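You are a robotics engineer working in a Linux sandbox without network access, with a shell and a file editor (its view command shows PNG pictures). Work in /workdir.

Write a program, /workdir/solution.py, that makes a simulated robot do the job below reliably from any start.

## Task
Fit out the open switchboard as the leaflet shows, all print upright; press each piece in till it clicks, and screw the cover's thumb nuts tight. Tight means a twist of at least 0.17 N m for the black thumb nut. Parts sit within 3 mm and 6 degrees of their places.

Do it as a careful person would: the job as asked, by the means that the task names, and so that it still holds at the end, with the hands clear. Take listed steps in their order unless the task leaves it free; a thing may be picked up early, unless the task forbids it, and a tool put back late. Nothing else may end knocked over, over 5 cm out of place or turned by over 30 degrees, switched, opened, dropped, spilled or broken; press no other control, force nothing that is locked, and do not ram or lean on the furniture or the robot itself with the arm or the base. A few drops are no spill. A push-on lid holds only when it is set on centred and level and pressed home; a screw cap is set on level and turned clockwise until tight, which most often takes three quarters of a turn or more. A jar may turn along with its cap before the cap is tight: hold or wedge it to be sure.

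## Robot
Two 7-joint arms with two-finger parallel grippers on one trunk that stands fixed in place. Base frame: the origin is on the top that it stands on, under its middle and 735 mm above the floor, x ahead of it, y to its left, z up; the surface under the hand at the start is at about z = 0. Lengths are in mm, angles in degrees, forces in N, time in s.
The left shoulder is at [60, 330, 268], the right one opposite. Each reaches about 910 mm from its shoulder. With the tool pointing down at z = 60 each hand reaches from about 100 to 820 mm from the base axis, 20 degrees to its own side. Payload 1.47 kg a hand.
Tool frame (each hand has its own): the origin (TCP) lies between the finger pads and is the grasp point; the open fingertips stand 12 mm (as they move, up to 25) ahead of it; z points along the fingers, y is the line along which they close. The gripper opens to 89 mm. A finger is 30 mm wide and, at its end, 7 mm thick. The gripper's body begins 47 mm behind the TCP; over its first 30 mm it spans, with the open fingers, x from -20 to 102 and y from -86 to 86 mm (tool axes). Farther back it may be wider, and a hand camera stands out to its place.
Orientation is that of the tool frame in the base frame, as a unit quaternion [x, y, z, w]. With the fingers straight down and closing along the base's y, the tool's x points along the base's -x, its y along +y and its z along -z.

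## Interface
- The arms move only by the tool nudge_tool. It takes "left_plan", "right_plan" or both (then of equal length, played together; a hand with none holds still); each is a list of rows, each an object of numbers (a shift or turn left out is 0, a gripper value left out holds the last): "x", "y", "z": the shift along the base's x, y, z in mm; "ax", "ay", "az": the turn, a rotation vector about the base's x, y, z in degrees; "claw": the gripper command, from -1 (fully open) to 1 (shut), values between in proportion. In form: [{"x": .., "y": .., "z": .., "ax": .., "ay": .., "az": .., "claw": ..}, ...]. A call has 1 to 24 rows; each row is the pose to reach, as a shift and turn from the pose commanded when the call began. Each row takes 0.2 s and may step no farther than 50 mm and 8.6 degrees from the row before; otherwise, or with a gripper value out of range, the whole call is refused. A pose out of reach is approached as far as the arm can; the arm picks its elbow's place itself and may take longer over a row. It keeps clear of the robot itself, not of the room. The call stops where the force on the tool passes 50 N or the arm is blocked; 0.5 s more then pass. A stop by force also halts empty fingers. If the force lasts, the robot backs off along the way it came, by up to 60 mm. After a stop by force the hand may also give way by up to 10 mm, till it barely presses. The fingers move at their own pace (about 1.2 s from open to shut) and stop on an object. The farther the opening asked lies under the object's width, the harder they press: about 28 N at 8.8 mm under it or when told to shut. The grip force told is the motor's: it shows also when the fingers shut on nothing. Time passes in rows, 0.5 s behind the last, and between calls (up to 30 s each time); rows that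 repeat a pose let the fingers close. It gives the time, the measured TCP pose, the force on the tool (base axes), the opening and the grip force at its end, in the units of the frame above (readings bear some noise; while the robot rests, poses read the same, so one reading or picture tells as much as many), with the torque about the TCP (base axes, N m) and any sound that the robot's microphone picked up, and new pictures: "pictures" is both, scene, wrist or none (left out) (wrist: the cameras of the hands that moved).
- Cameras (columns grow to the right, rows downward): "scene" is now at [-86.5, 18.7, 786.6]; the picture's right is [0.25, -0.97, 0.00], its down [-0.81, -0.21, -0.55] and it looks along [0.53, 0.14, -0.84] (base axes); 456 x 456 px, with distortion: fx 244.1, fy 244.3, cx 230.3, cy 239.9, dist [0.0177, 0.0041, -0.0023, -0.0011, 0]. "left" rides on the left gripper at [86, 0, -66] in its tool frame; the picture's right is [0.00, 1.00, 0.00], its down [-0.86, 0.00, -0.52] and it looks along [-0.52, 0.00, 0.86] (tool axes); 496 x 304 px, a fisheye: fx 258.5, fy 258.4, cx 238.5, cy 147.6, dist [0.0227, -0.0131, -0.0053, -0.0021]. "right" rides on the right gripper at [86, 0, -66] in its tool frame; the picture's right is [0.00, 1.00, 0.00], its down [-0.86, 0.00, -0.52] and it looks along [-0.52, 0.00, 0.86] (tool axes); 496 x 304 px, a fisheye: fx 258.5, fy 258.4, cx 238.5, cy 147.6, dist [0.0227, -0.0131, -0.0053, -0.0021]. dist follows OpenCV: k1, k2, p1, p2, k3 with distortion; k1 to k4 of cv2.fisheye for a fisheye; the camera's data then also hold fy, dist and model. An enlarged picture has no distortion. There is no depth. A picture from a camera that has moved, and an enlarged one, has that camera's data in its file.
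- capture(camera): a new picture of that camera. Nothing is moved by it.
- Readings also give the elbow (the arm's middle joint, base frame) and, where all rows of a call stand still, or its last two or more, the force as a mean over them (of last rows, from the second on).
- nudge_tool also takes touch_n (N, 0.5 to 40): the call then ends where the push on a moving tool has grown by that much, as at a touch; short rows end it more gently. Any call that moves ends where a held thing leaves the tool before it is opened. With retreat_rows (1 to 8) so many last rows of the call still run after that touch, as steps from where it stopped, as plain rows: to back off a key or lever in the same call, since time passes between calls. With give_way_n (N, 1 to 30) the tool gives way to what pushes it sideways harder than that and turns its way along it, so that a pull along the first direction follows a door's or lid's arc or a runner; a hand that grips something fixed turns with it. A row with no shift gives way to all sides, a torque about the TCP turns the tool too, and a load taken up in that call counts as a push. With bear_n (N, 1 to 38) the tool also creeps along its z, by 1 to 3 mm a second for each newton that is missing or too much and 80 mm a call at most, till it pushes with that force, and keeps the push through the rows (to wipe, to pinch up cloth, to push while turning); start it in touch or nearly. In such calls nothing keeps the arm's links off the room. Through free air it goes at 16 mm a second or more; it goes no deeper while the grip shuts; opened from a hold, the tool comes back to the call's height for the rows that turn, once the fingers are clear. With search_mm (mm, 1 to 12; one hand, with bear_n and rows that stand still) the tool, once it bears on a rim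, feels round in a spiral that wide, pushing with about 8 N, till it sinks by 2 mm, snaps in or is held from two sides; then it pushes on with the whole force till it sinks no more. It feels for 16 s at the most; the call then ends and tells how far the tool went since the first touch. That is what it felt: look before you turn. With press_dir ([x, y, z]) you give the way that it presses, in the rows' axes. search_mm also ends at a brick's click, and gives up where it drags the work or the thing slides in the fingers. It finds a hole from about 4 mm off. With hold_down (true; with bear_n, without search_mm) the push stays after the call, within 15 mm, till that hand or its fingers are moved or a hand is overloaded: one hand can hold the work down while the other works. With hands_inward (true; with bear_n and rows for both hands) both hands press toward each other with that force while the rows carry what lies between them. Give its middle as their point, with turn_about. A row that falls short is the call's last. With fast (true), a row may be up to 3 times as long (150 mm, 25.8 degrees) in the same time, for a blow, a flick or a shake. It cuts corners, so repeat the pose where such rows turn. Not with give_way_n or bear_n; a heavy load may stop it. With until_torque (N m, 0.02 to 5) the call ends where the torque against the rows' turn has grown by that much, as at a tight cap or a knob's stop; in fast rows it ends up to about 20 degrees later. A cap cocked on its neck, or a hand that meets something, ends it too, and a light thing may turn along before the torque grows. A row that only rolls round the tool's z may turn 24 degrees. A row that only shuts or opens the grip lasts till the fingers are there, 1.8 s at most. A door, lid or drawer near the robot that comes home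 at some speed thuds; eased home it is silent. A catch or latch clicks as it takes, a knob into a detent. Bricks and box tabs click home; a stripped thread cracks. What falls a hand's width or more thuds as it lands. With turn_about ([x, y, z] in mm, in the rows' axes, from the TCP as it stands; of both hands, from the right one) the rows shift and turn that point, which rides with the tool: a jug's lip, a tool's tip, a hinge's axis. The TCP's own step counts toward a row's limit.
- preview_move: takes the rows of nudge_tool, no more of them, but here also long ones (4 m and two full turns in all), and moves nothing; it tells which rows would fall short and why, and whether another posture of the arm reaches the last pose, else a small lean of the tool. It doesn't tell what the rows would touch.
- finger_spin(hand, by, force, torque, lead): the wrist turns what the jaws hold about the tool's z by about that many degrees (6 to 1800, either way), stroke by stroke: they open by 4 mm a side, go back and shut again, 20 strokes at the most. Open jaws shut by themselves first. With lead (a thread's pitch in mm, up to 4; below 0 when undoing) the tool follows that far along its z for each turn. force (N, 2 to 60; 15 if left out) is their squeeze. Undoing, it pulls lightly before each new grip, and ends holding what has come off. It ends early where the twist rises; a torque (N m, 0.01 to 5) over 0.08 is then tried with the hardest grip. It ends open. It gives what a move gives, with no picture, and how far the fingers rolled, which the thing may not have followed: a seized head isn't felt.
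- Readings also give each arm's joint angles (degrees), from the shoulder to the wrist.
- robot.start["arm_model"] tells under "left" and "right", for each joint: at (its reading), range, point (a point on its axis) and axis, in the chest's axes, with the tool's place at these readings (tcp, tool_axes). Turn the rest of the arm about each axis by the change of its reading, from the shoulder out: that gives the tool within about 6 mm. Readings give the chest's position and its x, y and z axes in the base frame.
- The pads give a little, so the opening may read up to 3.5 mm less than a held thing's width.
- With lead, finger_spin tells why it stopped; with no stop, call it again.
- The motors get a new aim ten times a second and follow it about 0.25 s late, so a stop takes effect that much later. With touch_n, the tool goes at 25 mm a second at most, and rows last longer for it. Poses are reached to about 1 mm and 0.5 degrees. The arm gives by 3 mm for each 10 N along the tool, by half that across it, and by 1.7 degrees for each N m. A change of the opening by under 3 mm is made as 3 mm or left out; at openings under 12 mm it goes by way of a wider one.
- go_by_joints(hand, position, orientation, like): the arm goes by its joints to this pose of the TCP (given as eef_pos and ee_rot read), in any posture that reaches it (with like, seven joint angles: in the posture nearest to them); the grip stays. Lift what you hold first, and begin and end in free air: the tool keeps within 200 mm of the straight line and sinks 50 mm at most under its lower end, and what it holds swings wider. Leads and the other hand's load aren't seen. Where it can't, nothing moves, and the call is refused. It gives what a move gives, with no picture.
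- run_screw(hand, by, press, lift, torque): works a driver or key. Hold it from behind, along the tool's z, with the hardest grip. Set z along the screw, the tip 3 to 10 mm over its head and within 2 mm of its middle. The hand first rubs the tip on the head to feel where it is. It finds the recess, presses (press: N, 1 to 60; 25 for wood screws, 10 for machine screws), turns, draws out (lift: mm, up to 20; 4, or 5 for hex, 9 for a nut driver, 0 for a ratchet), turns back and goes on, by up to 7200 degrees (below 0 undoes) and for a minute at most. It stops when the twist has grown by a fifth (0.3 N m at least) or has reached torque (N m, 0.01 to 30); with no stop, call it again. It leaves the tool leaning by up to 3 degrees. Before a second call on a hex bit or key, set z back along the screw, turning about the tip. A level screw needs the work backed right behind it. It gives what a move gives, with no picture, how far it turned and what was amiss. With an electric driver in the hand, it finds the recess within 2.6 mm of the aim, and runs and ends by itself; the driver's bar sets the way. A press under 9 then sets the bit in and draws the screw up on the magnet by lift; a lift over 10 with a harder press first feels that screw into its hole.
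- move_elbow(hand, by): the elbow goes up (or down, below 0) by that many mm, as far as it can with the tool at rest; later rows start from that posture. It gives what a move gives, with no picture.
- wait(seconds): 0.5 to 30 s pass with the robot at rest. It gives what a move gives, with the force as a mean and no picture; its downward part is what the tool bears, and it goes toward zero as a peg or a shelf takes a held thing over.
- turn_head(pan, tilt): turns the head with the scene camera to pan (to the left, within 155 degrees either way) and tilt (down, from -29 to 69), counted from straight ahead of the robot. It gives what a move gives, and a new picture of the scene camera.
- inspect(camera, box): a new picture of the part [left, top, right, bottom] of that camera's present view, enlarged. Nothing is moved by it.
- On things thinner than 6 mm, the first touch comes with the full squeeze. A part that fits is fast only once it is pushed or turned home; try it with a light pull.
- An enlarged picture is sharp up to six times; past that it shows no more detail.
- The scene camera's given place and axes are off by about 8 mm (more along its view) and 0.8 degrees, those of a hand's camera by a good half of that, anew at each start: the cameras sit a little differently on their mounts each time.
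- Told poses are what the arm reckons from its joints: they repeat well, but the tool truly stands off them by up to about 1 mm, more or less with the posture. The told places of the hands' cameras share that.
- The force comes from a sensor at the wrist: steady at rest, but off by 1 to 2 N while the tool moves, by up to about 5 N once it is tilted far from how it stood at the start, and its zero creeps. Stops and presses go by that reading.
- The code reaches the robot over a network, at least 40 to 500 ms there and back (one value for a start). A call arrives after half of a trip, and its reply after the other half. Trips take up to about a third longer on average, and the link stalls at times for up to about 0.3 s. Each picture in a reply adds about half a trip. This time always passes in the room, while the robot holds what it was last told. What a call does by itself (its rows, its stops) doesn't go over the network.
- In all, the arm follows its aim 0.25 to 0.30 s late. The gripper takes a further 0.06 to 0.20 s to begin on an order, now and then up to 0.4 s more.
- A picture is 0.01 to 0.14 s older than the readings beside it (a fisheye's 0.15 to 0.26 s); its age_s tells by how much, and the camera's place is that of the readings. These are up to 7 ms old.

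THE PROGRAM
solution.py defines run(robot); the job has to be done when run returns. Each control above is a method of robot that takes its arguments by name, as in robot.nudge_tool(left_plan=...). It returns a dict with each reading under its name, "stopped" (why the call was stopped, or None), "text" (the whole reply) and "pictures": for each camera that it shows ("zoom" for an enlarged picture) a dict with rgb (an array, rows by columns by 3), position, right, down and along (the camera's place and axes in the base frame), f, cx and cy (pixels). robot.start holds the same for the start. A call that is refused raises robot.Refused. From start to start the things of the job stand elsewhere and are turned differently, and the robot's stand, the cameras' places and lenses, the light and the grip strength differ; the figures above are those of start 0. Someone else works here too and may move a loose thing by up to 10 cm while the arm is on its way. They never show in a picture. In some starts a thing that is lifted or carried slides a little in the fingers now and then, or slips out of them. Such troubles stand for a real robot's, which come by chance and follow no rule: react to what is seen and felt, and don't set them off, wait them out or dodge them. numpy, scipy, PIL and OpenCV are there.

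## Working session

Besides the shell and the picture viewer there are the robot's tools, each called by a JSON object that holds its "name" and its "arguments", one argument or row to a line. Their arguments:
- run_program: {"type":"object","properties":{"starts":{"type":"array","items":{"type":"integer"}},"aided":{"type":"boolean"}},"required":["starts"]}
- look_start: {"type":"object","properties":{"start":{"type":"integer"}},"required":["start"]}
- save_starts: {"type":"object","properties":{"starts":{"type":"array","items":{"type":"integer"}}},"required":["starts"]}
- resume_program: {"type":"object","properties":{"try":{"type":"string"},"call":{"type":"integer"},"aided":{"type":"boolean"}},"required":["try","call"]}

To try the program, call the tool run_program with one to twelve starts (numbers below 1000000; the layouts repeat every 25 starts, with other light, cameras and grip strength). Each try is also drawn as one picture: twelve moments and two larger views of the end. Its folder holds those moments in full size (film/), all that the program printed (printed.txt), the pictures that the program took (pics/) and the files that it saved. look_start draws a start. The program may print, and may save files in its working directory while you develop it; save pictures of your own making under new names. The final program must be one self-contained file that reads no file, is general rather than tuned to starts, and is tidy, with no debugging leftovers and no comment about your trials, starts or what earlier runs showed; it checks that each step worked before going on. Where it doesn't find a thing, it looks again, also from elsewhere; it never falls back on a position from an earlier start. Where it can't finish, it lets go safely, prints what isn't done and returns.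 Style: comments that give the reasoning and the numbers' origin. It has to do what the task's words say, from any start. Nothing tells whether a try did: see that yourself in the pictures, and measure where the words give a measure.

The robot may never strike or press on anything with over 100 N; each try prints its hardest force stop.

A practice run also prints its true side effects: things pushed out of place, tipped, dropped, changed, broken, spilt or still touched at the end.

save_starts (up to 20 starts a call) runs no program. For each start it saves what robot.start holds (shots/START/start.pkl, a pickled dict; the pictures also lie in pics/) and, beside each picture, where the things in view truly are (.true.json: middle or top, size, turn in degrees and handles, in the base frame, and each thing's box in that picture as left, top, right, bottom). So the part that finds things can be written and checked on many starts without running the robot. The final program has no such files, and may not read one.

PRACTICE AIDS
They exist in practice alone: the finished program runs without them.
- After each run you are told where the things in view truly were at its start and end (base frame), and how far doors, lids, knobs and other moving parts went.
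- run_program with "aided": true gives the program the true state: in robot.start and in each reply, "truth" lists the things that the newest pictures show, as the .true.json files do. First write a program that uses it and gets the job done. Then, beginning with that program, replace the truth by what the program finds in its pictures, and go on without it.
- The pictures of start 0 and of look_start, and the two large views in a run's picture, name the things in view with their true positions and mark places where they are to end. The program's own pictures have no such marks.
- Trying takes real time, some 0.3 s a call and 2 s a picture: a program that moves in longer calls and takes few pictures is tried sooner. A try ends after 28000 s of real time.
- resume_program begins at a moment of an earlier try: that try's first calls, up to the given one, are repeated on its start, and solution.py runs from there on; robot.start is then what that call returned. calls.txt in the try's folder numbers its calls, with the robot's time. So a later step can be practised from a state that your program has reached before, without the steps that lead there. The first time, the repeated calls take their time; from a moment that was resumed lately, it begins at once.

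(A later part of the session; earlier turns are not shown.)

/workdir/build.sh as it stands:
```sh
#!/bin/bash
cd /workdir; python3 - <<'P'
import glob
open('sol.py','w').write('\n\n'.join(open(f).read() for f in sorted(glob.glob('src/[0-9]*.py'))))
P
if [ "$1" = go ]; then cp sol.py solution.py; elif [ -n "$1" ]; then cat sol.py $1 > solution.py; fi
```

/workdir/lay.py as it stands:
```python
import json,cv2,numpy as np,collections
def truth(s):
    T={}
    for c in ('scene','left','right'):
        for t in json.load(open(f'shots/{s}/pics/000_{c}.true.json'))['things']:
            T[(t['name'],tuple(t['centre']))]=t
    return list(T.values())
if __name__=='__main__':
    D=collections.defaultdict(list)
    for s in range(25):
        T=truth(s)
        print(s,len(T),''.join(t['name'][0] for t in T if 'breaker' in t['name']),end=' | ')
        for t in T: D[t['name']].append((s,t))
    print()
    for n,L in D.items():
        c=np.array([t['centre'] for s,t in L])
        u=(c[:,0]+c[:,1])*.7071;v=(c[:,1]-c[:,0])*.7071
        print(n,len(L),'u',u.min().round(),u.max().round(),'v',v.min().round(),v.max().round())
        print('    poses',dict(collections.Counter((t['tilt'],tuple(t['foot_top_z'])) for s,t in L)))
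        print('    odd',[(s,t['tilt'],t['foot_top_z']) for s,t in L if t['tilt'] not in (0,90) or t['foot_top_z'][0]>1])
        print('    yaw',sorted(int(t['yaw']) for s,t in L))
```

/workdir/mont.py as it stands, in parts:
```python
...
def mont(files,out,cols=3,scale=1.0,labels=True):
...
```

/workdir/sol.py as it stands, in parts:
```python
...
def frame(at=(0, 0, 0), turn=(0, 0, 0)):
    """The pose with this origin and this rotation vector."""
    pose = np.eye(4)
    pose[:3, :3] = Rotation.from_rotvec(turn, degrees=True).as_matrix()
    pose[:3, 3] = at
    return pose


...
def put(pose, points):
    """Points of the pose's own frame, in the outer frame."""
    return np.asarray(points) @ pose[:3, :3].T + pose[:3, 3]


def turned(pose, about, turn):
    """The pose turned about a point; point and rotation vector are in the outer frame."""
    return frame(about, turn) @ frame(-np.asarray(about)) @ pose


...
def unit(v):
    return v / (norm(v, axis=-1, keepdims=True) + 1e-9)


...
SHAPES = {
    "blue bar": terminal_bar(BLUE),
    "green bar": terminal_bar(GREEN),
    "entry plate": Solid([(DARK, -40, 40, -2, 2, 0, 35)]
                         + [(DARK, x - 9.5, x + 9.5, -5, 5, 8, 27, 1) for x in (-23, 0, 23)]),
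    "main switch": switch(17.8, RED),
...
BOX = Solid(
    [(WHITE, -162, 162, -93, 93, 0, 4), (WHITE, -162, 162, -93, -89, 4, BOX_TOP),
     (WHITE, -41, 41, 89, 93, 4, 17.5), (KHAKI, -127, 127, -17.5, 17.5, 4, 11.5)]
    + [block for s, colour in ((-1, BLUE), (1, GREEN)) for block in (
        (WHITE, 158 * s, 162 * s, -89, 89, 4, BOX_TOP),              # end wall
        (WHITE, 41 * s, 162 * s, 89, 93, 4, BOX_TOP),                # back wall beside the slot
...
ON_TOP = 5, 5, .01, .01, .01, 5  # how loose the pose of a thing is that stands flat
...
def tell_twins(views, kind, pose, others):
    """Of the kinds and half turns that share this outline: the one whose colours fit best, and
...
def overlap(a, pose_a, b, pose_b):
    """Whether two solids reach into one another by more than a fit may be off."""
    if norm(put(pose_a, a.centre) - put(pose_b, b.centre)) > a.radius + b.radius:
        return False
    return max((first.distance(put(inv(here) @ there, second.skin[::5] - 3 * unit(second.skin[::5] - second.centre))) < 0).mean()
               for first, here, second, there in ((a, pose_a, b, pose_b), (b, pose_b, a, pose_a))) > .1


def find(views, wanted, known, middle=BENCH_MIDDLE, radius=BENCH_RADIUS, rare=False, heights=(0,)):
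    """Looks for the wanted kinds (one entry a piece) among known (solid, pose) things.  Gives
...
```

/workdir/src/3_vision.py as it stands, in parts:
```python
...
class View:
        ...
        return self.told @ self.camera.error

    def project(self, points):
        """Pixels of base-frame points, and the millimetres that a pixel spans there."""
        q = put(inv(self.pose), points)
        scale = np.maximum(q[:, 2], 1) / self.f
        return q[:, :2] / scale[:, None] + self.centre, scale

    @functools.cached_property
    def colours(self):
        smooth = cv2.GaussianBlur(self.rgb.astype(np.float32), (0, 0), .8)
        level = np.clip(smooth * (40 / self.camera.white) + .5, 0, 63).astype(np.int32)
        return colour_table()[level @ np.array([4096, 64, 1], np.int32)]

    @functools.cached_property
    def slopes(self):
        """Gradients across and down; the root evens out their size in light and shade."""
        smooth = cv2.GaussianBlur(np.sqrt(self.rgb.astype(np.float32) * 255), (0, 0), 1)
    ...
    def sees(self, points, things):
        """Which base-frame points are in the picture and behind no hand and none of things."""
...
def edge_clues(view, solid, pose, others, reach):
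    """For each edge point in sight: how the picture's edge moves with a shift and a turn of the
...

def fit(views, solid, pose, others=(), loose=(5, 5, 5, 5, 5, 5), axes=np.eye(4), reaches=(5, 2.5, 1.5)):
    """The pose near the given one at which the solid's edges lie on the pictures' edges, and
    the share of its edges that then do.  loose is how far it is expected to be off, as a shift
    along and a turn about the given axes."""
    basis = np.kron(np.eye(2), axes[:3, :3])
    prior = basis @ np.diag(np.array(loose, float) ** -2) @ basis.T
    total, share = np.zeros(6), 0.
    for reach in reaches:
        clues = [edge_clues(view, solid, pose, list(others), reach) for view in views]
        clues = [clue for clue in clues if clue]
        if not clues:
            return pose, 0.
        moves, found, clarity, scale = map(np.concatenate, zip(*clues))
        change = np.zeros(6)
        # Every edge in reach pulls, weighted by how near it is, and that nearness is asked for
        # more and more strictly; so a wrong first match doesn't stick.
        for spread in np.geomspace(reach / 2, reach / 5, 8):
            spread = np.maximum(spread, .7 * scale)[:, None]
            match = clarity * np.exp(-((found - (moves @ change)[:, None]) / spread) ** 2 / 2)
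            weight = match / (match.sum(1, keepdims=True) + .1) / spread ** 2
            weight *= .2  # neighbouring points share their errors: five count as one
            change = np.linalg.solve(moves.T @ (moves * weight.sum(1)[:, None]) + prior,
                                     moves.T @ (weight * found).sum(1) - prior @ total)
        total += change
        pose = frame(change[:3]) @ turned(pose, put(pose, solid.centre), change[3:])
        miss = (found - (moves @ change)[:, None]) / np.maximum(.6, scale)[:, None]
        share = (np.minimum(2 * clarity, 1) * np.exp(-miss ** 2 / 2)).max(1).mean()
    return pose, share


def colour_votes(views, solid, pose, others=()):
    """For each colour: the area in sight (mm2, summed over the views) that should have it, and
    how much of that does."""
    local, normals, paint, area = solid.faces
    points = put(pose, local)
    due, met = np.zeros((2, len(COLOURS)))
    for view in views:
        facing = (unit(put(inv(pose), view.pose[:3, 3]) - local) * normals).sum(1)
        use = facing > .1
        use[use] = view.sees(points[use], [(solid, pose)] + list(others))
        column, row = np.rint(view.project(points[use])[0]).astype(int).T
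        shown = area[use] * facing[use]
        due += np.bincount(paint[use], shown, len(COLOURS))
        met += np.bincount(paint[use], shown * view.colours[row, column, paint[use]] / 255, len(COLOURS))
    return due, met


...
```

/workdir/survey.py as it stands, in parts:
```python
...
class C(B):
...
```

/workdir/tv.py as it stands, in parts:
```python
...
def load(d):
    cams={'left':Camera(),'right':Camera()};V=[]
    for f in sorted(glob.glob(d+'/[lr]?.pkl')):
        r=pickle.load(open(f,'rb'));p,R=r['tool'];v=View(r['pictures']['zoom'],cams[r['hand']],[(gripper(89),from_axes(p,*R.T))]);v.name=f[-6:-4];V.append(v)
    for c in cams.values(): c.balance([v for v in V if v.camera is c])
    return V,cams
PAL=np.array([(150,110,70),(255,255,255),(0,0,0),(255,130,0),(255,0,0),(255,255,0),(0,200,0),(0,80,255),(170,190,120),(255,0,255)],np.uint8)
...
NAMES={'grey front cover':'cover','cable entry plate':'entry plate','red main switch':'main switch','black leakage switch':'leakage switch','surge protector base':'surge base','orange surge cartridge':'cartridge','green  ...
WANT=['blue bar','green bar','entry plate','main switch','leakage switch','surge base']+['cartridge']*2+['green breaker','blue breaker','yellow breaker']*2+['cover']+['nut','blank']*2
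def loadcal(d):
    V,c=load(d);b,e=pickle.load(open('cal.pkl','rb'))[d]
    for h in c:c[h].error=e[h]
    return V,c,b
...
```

```bash
cd /workdir; python3 - <<'E'
s=open('src/3_vision.py').read()
old=s[s.index("def fit(views"):s.index("def colour_votes")]
new='''def fit(views, solid, pose, others=(), loose=(5, 5, 5, 5, 5, 5), axes=np.eye(4), reaches=(5, 2.5, 1.5)):
    """The pose near the given one at which the solid's edges lie on the pictures' edges, and
    the share of its edges that then do.  loose is how far it is expected to be off, as a shift
    along and a turn about the given axes."""
    centre = put(pose, solid.centre)
    views = [view for view in views if view.takes_in(centre, solid.radius)]
    # The arm's told pose is off by some 0.1 degrees with its posture, so each of several views
    # may see the solid shifted by that much.  These shifts follow the pose's six unknowns.
    drifts = [.002 * norm(view.pose[:3, 3] - centre) if len(views) > 1 else .01 for view in views]
    prior = np.diag(np.r_[loose, np.repeat(drifts, 3)] ** -2.)
    basis = np.kron(np.eye(2), axes[:3, :3])
    prior[:6, :6] = basis @ prior[:6, :6] @ basis.T
    total, share = np.zeros(len(prior)), 0.
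    for reach in reaches:
        clues = []
        for k, view in enumerate(views):
            own = slice(6 + 3 * k, 9 + 3 * k)
            clue = edge_clues(view, solid, frame(total[own]) @ pose, list(others), reach)
            if clue:
                moves = np.zeros((len(clue[0]), len(total)))
                moves[:, :6], moves[:, own] = clue[0], clue[0][:, :3]
                clues.append((moves, *clue[1:]))
        if not clues:
            return pose, 0.
        moves, found, clarity, scale = map(np.concatenate, zip(*clues))
        change = np.zeros(len(total))
        # Every edge in reach pulls, weighted by how near it is, and that nearness is asked for
        # more and more strictly; so a wrong first match doesn't stick.
        for spread in np.geomspace(reach / 2, reach / 5, 8):
            spread = np.maximum(spread, .7 * scale)[:, None]
            match = clarity * np.exp(-((found - (moves @ change)[:, None]) / spread) ** 2 / 2)
            weight = match / (match.sum(1, keepdims=True) + .1) / spread ** 2
            weight *= .2  # neighbouring points share their errors: five count as one
            change = np.linalg.solve(moves.T @ (moves * weight.sum(1)[:, None]) + prior,
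                                     moves.T @ (weight * found).sum(1) - prior @ total)
        total += change
        pose = frame(change[:3]) @ turned(pose, put(pose, solid.centre), change[3:6])
        miss = (found - (moves @ change)[:, None]) / np.maximum(.5, .8 * scale)[:, None]
        share = (np.minimum(3 * clarity, 1) * np.exp(-miss ** 2 / 2)).max(1).mean()
    return pose, share


'''
s=s.replace(old,new)
s=s.replace('''    @functools.cached_property
    def colours(self):''','''    def takes_in(self, centre, radius):
        """Whether any of this ball is in the picture."""
        pixels, scale = self.project([centre])
        return (abs(pixels - self.size / 2) < self.size / 2 + radius / scale).all()

    @functools.cached_property
    def colours(self):''')
open('src/3_vision.py','w').write(s)
E
./build.sh; cat > lab.py <<'E'
from tv import *
D=[];POS={}
for d in pickle.load(open('cal.pkl','rb')):
    s=int(d.split('start')[1]);V,c,b=loadcal(d);F=find(V,WANT,[(BOX,b)]);things=[]
    for t in truth(s):
        k=NAMES[t['name']];S=SHAPES[k];C=[p for m,kk,p,*_ in F if kk==k and norm(put(p,S.centre)-t['centre'])<5][:1]
        if t['tilt']<20:
            p=frame(turn=Z*t['yaw']);C=[frame(np.r_[(t['centre']-put(p,S.centre))[:2],t['foot_top_z'][0]])@p]
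        if not C: print(s,k,'none');continue
        p,e=fit(V,S,C[0],[(BOX,b)],ON_TOP)
        if e<.55: print(s,k,'low',round(e,2));continue
        if t['tilt']>=20: p=tell_twins(V,k,p,[])[1]
        things.append((k,p))
    for m,k,p,*_ in F:
        if k=='blank' and sum(kk=='blank' for kk,_ in things)<2 and m>1.5 and not any(overlap(SHAPES[k],p,SHAPES[kk],pp) for kk,pp in things): things.append((k,p))
    POS[d]=things;W=[(BOX,b)]+[(SHAPES[k],p) for k,p in things]
    for vi,v in enumerate(V):
        sm=cv2.GaussianBlur(v.rgb.astype('f'),(0,0),.8)
        for ti,(S,p) in enumerate(W):
            if not v.takes_in(put(p,S.centre),0 if ti else 100): continue
            p=fit([v],S,p,W[:ti]+W[ti+1:],(1,1,.01,.01,.01,.01),reaches=(2,1.5))[0]
            L,N,pa,ar=S.faces;fc=(unit(put(inv(p),v.pose[:3,3])-L)*N).sum(1);P=put(p,L);u=(fc>.3)&(pa!=METAL);u[u]=v.sees(P[u],W[:ti]+[(S,p)]+W[ti+1:])
            x,y=np.rint(v.project(P[u])[0]).astype(int).T
            D.append(np.c_[sm[y,x]/v.camera.white,pa[u],ar[u]*fc[u],np.tile([s,vi,ti],(u.sum(),1)),N[u]@p[2,:3]])
        U,Vv=np.meshgrid(np.arange(170,880,6.),np.arange(-370,0,6.));P=np.c_[(U-Vv).ravel()*.7071,(U+Vv).ravel()*.7071,np.zeros(U.size)]
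        u=v.sees(P,W)
        for dd in(X,Y,-X,-Y): u[u]&=v.sees(P[u]+4*dd,W)
        x,y=np.rint(v.project(P[u])[0]).astype(int).T;D.append(np.c_[sm[y,x]/v.camera.white,np.tile([WOOD,36,s,vi,-1,1],(u.sum(),1))])
pickle.dump((np.vstack(D).astype('f'),POS),open('lab.pkl','wb'))
E
time python3 lab.py | tr '\n' ';'; cat > t4.py <<'E'
from tv import *
D,POS=pickle.load(open('lab.pkl','rb'));l=np.log(D[:,:3]+.03)-np.log(1.03);L,a,b=l.mean(1),l[:,0]-l[:,1],l[:,2]-l[:,1];r=np.random.default_rng(0)
ims=[np.full((800,900,3),128,np.uint8) for _ in range(2)]
idx=np.concatenate([r.choice(np.flatnonzero(D[:,3]==k),2500) for k in range(9)]);r.shuffle(idx)
for i in idx:
    c=PAL[int(D[i,3])][::-1].tolist();cv2.circle(ims[0],(int(400+a[i]*400),int(250-b[i]*400)),1,c,-1);cv2.circle(ims[1],(int(500+(a[i]-b[i])*250),int(100-L[i]*400)),1,c,-1)
mont.mont(ims,'v/a.png',2,1)
E
python3 t4.py
```

```text
0 surge base none;0 blue breaker low 0.47;1 entry plate low 0.54;2 surge base none;3 entry plate low 0.55;3 surge base none;4 surge base none;7 main switch none;7 surge base none;10 entry plate low 0.49;10 surge base none;11 surge base none;11 blue bar none;19 entry plate low 0.5;19 surge base none;
real	1m23.629s
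user	1m40.536s
sys	0m3.243s
```

View /workdir/v/a.png

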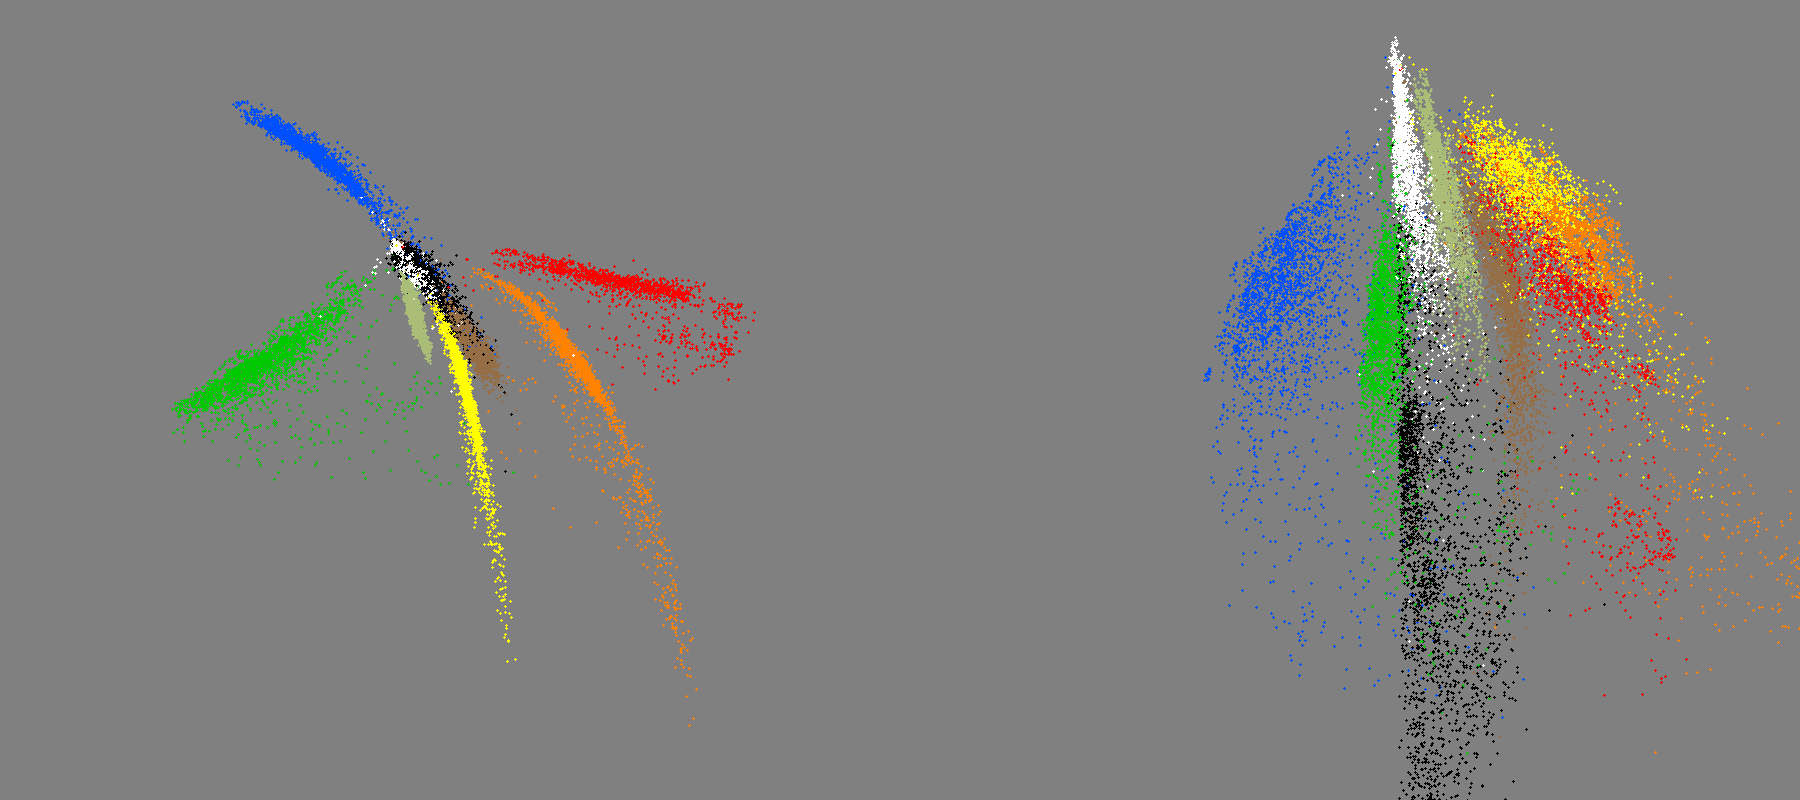

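```bash
cd /workdir; cat > t4.py <<'E'
from tv import *
D,POS=pickle.load(open('lab.pkl','rb'));l=np.log(D[:,:3]+.03)-np.log(1.03);F=np.c_[l.mean(1),l[:,0]-l[:,1],l[:,2]-l[:,1]]
for k,n in enumerate('WOOD WHITE DARK ORANGE RED YELLOW GREEN BLUE KHAKI'.split()):
    m=(D[:,3]==k)&((D[:,7]!=0)|(k!=WHITE)|(np.arange(len(D))%5==0));f=F[m];sat=norm(f[:,1:],axis=1);key=sat*(k not in(DARK,))-f[:,0]*(.25 if k not in (WHITE,) else .5);o=np.argsort(key);f=f[o];N=len(f)
    K=[f[int(a*N):int(b*N)] for a,b in((.005,.03),(.15,.25),(.6,.7),(.87,.92),(.97,.99))]
    print(n,[tuple(np.median(x,0).round(2).tolist()) for x in K],'\n    sd',[tuple((1.48*np.median(abs(x-np.median(x,0)),0)).round(2).tolist()) for x in K[1:4]])
    up=m&(D[:,8]>.9);print('    up L',np.percentile(F[up,0],[2,20,50,80,98]),'side',np.percentile(F[m&~up,0],[2,20,50,80,98]) if k not in(0,) else '')
E
python3 t4.py | sed 's/0\(\.[0-9][0-9]\?\)[0-9]*/\1/g'
```

```text
WOOD [(-.21, .1, -.11), (-.33, .15, -.19), (-.53, .2, -.26), (-.77, .21, -.28), (-.98, .22, -.3)] 
    sd [(.04, .01, .01), (.06, .01, .02), (.11, .02, .03)]
    up L [-1.07 -.66 -.46 -.33 -.18] side 
WHITE [(.11, -.01, .01), (.01, -.0, .0), (-.23, .02, -.03), (-.4, .06, -.08), (-.63, .09, -.11)] 
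    sd [(.02, .01, .01), (.04, .02, .02), (.04, .02, .02)]
    up L [-.43 -.2  -.07  .04  .12] side [-.75 -.43 -.3  -.16  .04]
DARK [(-.37, .01, -.01), (-.8, .03, -.03), (-1.26, .07, -.07), (-1.66, .07, -.06), (-1.87, .06, -.05)] 
    sd [(.03, .02, .02), (.04, .06, .05), (.04, .04, .04)]
    up L [-1.87 -1.11 -.88 -.66 -.34] side [-1.87 -1.63 -1.35 -1.1  -.62]
ORANGE [(-.11, .26, -.09), (-.26, .39, -.2), (-.37, .47, -.31), (-.83, .55, -.51), (-1.19, .68, -.87)] 
    sd [(.04, .01, .01), (.05, .01, .01), (.2, .05, .06)]
    up L [-.53 -.4  -.32 -.25 -.11] side [-1.36 -1.19 -.97 -.7  -.26]
RED [(-.13, .27, -.01), (-.35, .43, -.05), (-.51, .65, -.1), (-.94, .74, -.22), (-1.14, .82, -.25)] 
    sd [(.06, .03, .01), (.06, .02, .01), (.29, .1, .08)]
    up L [-.73 -.53 -.46 -.35 -.12] side [-1.4  -1.14 -1.04 -.54 -.24]
YELLOW [(-.06, .08, -.13), (-.15, .14, -.26), (-.25, .18, -.4), (-.36, .2, -.53), (-.67, .25, -.78)] 
    sd [(.05, .01, .02), (.06, .01, .02), (.1, .01, .03)]
    up L [-.43 -.28 -.2  -.13 -.04] side [-.83 -.57 -.38 -.21 -.09]
GREEN [(-.18, -.12, -.09), (-.46, -.26, -.23), (-.61, -.4, -.32), (-.73, -.48, -.38), (-1.08, -.46, -.43)] 
    sd [(.09, .04, .02), (.09, .04, .02), (.1, .03, .02)]
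    up L [-.84 -.67 -.55 -.44 -.17] side [-1.38 -1.08 -.77 -.53 -.26]
BLUE [(-.24, -.04, .07), (-.4, -.15, .19), (-.5, -.25, .27), (-.63, -.31, .31), (-.83, -.35, .33)] 
    sd [(.12, .03, .02), (.1, .03, .01), (.1, .02, .02)]
    up L [-.82 -.58 -.45 -.35 -.16] side [-1.39 -1.02 -.67 -.47 -.25]
KHAKI [(.01, .01, -.07), (-.14, .03, -.11), (-.28, .04, -.16), (-.41, .05, -.21), (-.57, .07, -.25)] 
    sd [(.04, .01, .01), (.04, .01, .01), (.05, .01, .01)]
    up L [-.58 -.34 -.23 -.13  .01] side [-.68 -.56 -.44 -.36 -.26]
```

```bash
cd /workdir && ls && cat build.sh && cat src/1_frames.py src/2_shapes.py
```

```text
base.py
boxfit.pkl
build.sh
cal.pkl
fitbox.py
fitbox2.py
fitcover.py
fitparts.py
fitparts2.py
geo.py
gm.py
kin.py
lab.pkl
lab.py
lay.py
mont.py
mos.py
partfit.pkl
pics
pk.py
runs
shots
sol.py
solution.py
src
start0
survey.py
t2.py
t3.py
t4.py
tab.py
tri.py
tv.py
v
#!/bin/bash
cd /workdir; python3 - <<'P'
import glob
open('sol.py','w').write('\n\n'.join(open(f).read() for f in sorted(glob.glob('src/[0-9]*.py'))))
P
if [ "$1" = go ]; then cp sol.py solution.py; elif [ -n "$1" ]; then cat sol.py $1 > solution.py; fi
"""Fits out the switchboard as its leaflet shows.

Both hand cameras are calibrated on the switchboard itself, then every piece is found by
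fitting its measured shape to the pictures.  The left hand fits all pieces from above.  A piece
that lies on its side is picked by the right hand and handed over; one that is out of reach or
hemmed in is first moved to a free spot.  Lengths are in mm, angles in degrees, forces in N.
"""
import functools
import itertools

import cv2
import numpy as np
from numpy.linalg import inv, norm
from scipy.optimize import least_squares
from scipy.spatial.transform import Rotation

# ---------------------------------------------------------------------------------------------
# Frames: a pose is a 4 x 4 matrix.
# ---------------------------------------------------------------------------------------------
AXES = X, Y, Z = np.eye(3)


def frame(at=(0, 0, 0), turn=(0, 0, 0)):
    """The pose with this origin and this rotation vector."""
    pose = np.eye(4)
    pose[:3, :3] = Rotation.from_rotvec(turn, degrees=True).as_matrix()
    pose[:3, 3] = at
    return pose


def from_axes(at, x, y, z):
    return np.vstack([np.column_stack([x, y, z, at]), [0, 0, 0, 1]]).astype(float)


def put(pose, points):
    """Points of the pose's own frame, in the outer frame."""
    return np.asarray(points) @ pose[:3, :3].T + pose[:3, 3]


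def turned(pose, about, turn):
    """The pose turned about a point; point and rotation vector are in the outer frame."""
    return frame(about, turn) @ frame(-np.asarray(about)) @ pose


def turn_between(a, b):
    """The rotation vector, in the outer frame, that takes pose a to pose b."""
    return Rotation.from_matrix(b[:3, :3] @ a[:3, :3].T).as_rotvec(degrees=True)


def unit(v):
    return v / (norm(v, axis=-1, keepdims=True) + 1e-9)
# ---------------------------------------------------------------------------------------------
# Shapes.  All sizes are measured from enlarged pictures, to about 0.2 mm.
# ---------------------------------------------------------------------------------------------
COLOURS = WOOD, WHITE, DARK, ORANGE, RED, YELLOW, GREEN, BLUE, KHAKI, METAL = range(10)


class Solid:
    """A shape made of blocks (colour, x0, x1, y0, y1, z0, z1), with an eighth entry for the
    axis of a round one.  A later block paints over an earlier one, which makes labels."""

    def __init__(self, blocks, step=3.0):
        spans = np.array([block[1:7] for block in blocks], float).reshape(-1, 3, 2)
        self.mid, self.half = spans.mean(2), np.ptp(spans, axis=2) / 2
        self.paint = np.array([block[0] for block in blocks])
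        self.radial = np.array([1 - AXES[b[7]] if len(b) > 7 else 0 * X for b in blocks])
        self.low, self.high = spans.min((0, 2)), spans.max((0, 2))
        self.centre, self.radius = (self.low + self.high) / 2, norm(self.high - self.low) / 2
        self.step = step

    def block_at(self, points):
        """The index of the last block that holds each point, or -1."""
        q = (points[:, None] - self.mid) / self.half
        inside = (abs(q) < 1).all(2) & (norm(q * self.radial, axis=2) < 1)
        return np.where(inside, np.arange(len(self.mid)), -1).max(1)

    def _grid(self, block, fixed):
        """Points on a block with the given axes held at +-1, and the normals of those faces."""
        counts = np.ceil(2 * self.half[block] / self.step).astype(int)
        ticks = [[fixed[a]] if a in fixed else (np.arange(n) + .5) / n * 2 - 1
                 for a, n in enumerate(counts)]
        q = np.array(list(itertools.product(*ticks)), float)
        radial = self.radial[block]
        outward = unit(q * radial)
        q = q * (1 - radial) + outward * abs(q * radial).max(1, keepdims=True)
        normals = [outward if radial[a] else np.tile(AXES[a] * side, (len(q), 1))
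                   for a, side in fixed.items()]
        return self.mid[block] + q * self.half[block], normals

    def faces(self):
        """Points on the outer faces: position, normal, colour and the area each stands for."""
        found = []
        for block, axis, side in itertools.product(range(len(self.mid)), range(3), (-1, 1)):
            p, (n,) = self._grid(block, {axis: side})
            area = 4 * self.half[block].prod() / self.half[block, axis] / len(p)
            bare = (self.block_at(p + .02 * n) < 0) & (self.block_at(p - .02 * n) == block)
            found.append(np.c_[p, n, np.tile([self.paint[block], area], (len(p), 1))][bare])
        found = np.vstack(found)
        return found[:, :3], found[:, 3:6], found[:, 6].astype(int), found[:, 7]

    def edges(self):
        """Points on creases and colour borders: position and the two faces' normals."""
        found = []
        for block, a in itertools.product(range(len(self.mid)), range(3)):
            b = (a + 1) % 3
            if self.half[block, (a + 2) % 3] < .7 or self.radial[block, [a, b]].all():
                continue
            for sa, sb in itertools.product((-1, 1), repeat=2):
                p, (n, m) = self._grid(block, {a: sa, b: sb})
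                around = np.array([self.block_at(p + .02 * (i * n + j * m))
                                   for i, j in ((-1, -1), (-1, 1), (1, -1), (1, 1))])
                around = np.sort(np.where(around < 0, -1, self.paint[around]), 0)
                filled = (around >= 0).sum(0)
                shows = (filled % 2 == 1) | (filled == 2) & (around[2] != around[3])
                # Only a ridge is seen from where one of its own faces is; the ray test
                # decides for the others.
                found.append(np.c_[p, n, m, filled == 1][shows])
        found = np.vstack(found)
        return found[:, :3], found[:, 3:6], found[:, 6:9], found[:, 9] > 0

    def skin(self):
        return np.vstack([self.faces[0], self.edges[0]])

    def hides(self, points, eye):
        """Whether the solid lies between each point and the eye (both in its own frame)."""
        ray = (eye - points).astype(np.float32)
        start = (points + .4 * unit(ray)).astype(np.float32)
        half = self.half * (1 - .3 * self.radial)  # the square inside a round block
        enter, leave = 0., 1 - 30 / norm(ray, axis=1)[:, None]  # not the camera's own housing
        for a in range(3):
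            pace = 1 / (ray[:, a, None] + 1e-6)
            middle = (self.mid[:, a].astype(np.float32) - start[:, a, None]) * pace
            spread = half[:, a].astype(np.float32) * abs(pace)
            enter, leave = np.maximum(enter, middle - spread), np.minimum(leave, middle + spread)
        return (enter < leave).any(1)

    def distance(self, points):
        """How far each point (in its own frame) is from the blocks; below 0 inside."""
        out = abs(points[:, None] - self.mid) - self.half
        return (norm(np.maximum(out, 0), axis=2) + np.minimum(out.max(2), 0)).min(1)


def rod(colour, x, y, radius, z0, z1):
    return colour, x - radius, x + radius, y - radius, y + radius, z0, z1, 2


def module_body(half):
    """A rail module up to its shoulders.  The frames of all pieces have x along the rail, y
    towards the box's back wall and z up from their underside."""
    poles = (0,) if half < 10 else (-9, 9)
    return ([(WHITE, -half, half, -40, 40, 6, 44)]
            + [(WHITE, -half, half, 18 * s, 40 * s, 0, 6) for s in (-1, 1)]
            + [rod(METAL, x, y, 4, 43.7, 44) for x in poles for y in (-31, 31)])


def switch(half, colour):
    return Solid(module_body(half) + [
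        (WHITE, -half, half, -22.4, 22.4, 44, 66),
        (colour, .7 - half, half - .7, 16.6, 21.7, 65.7, 66),
        (colour, 2.4 - half, half - 2.4, -16.7, -7.3, 66, 74.5)])


def surge_base():
    walls = [(WHITE, x0, x1, -20, 20, 22, 44) for x0, x1 in ((-17.8, -16), (-1.5, 1.5), (16, 17.8))]
    ends = [(WHITE, -17.8, 17.8, y0 * s, y1 * s, 22, top)
            for s in (-1, 1) for y0, y1, top in ((20, 40, 44), (20, 22.5, 56))]
    return Solid([(WHITE, -17.8, 17.8, -40, 40, 6, 22)] + walls + ends + module_body(17.8)[1:]
                 + [(ORANGE, -10, 10, -40, -39.7, 29, 39)])


def terminal_bar(colour):
    return Solid([(colour, -32, 32, -5.5, 5.5, 0, 16.2), (METAL, -29.8, 29.8, -3.2, 3.2, 16.2, 21.1)])


STUDS = (-146.3, 45.6), (146.3, 45.6)
BOX_TOP = 52.1
SHAPES = {
    "blue bar": terminal_bar(BLUE),
    "green bar": terminal_bar(GREEN),
    "entry plate": Solid([(DARK, -40, 40, -2, 2, 0, 35)]
                         + [(DARK, x - 9.5, x + 9.5, -5, 5, 8, 27, 1) for x in (-23, 0, 23)]),
    "main switch": switch(17.8, RED),
    "leakage switch": switch(17.8, DARK),
    "surge base": surge_base(),
    "cartridge": Solid([(ORANGE, -6.9, 6.9, -19.4, 19.4, 0, 49.8),
                        (GREEN, -4, 4, -5, 5, 49.5, 49.8)]),
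    "green breaker": switch(8.8, GREEN),
    "blue breaker": switch(8.8, BLUE),
    "yellow breaker": switch(8.8, YELLOW),
    "cover": Solid([(WHITE, -162, 162, 23.5 * s, 93 * s, 0, 3) for s in (-1, 1)]
                   + [(WHITE, 128.5 * s, 162 * s, -23.5, 23.5, 0, 3) for s in (-1, 1)]
                   + [(WHITE, 45 * s, 95 * s, 56.5 * s, 63.5 * s, 3, 22) for s in (-1, 1)]
                   + [rod(METAL, x, y, 3.75, 2.7, 3) for x, y in STUDS]
                   + [rod(YELLOW, 110, -72, 7, 2.7, 3)], step=5),
    "nut": Solid([rod(DARK, 0, 0, 12.5, 0, 17)], step=2),
    "blank": Solid([(WHITE, -8.5, 8.5, -22.4, 22.4, 0, 23), (WHITE, -8.5, 8.5, -26.3, 26.3, 8, 10)],
                   step=2),
}
BOX = Solid(
    [(WHITE, -162, 162, -93, 93, 0, 4), (WHITE, -162, 162, -93, -89, 4, BOX_TOP),
     (WHITE, -41, 41, 89, 93, 4, 17.5), (KHAKI, -127, 127, -17.5, 17.5, 4, 11.5)]
    + [block for s, colour in ((-1, BLUE), (1, GREEN)) for block in (
        (WHITE, 158 * s, 162 * s, -89, 89, 4, BOX_TOP),              # end wall
        (WHITE, 41 * s, 162 * s, 89, 93, 4, BOX_TOP),                # back wall beside the slot
        (WHITE, 35 * s, 46 * s, 93.6, 96.8, 17.5, BOX_TOP),          # the slot's guides
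        (WHITE, 35 * s, 46 * s, 85.4, 88.5, 17.5, BOX_TOP),
        (WHITE, 127 * s, 133 * s, -20, 20, 4, 26.5),                 # the rail's end stop
        (WHITE, 49.6 * s, 120.5 * s, 55.7, 73.1, 4, 25.2),           # the bar's holder and its rim
        (colour, 49.6 * s, 120.5 * s, 55.7, 58, 25.2, 31.3),
        (colour, 49.6 * s, 120.5 * s, 70.8, 73.1, 25.2, 31.3),
        (colour, 49.6 * s, 52 * s, 58, 70.8, 25.2, 31.3),
        (colour, 118.1 * s, 120.5 * s, 58, 70.8, 25.2, 31.3),
        rod(WHITE, 146.3 * s, 45.6, 6.5, 4, BOX_TOP),                # post and stud
        rod(METAL, 146.3 * s, 45.6, 3, BOX_TOP, 65.5),
        (METAL, 162 * s, 184 * s, -11, 11, 0, 3))],                  # the tab it is screwed down by
    step=5)


def fingertip(opening):
    """How far the fingertips stand ahead of the TCP: they swing on an arc as they close."""
    return 25 - .0029 * (opening - 22) ** 2


@functools.lru_cache(None)
def gripper(opening, sweep=0):
    """The hand in its tool frame, drawn out backwards by the way it comes along z."""
    inner, tip = opening / 2, fingertip(opening)
    blocks = [(-22, 28, -54, 54, -150, -47), (-53, 0, -18, 18, -118, -79),  # body, its rear box
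              (28, 109, -14, 14, -98, -63), (-45, 45, -45, 45, -250, -150)]  # camera, wrist
    for s in (-1, 1):
        blocks += [(-15, 15, s * inner, s * (inner + 7), tip - 39, tip),             # pad
                   (-8, 8, s * (inner + 7), s * (inner + 13), tip - 43, tip - 7),    # its backing
                   (-12, 12, s * inner, s * (inner + 18), tip - 50, tip - 36),       # knuckle
                   (-12, 12, s * max(inner - 10, 0), s * (inner + 35), -70, tip - 47),  # links
                   (-12, 12, 0, s * max(55, inner + 45), -90, tip - 58)]
    return Solid([(DARK, *b[:4], b[4] - sweep, b[5]) for b in blocks], step=6)
```

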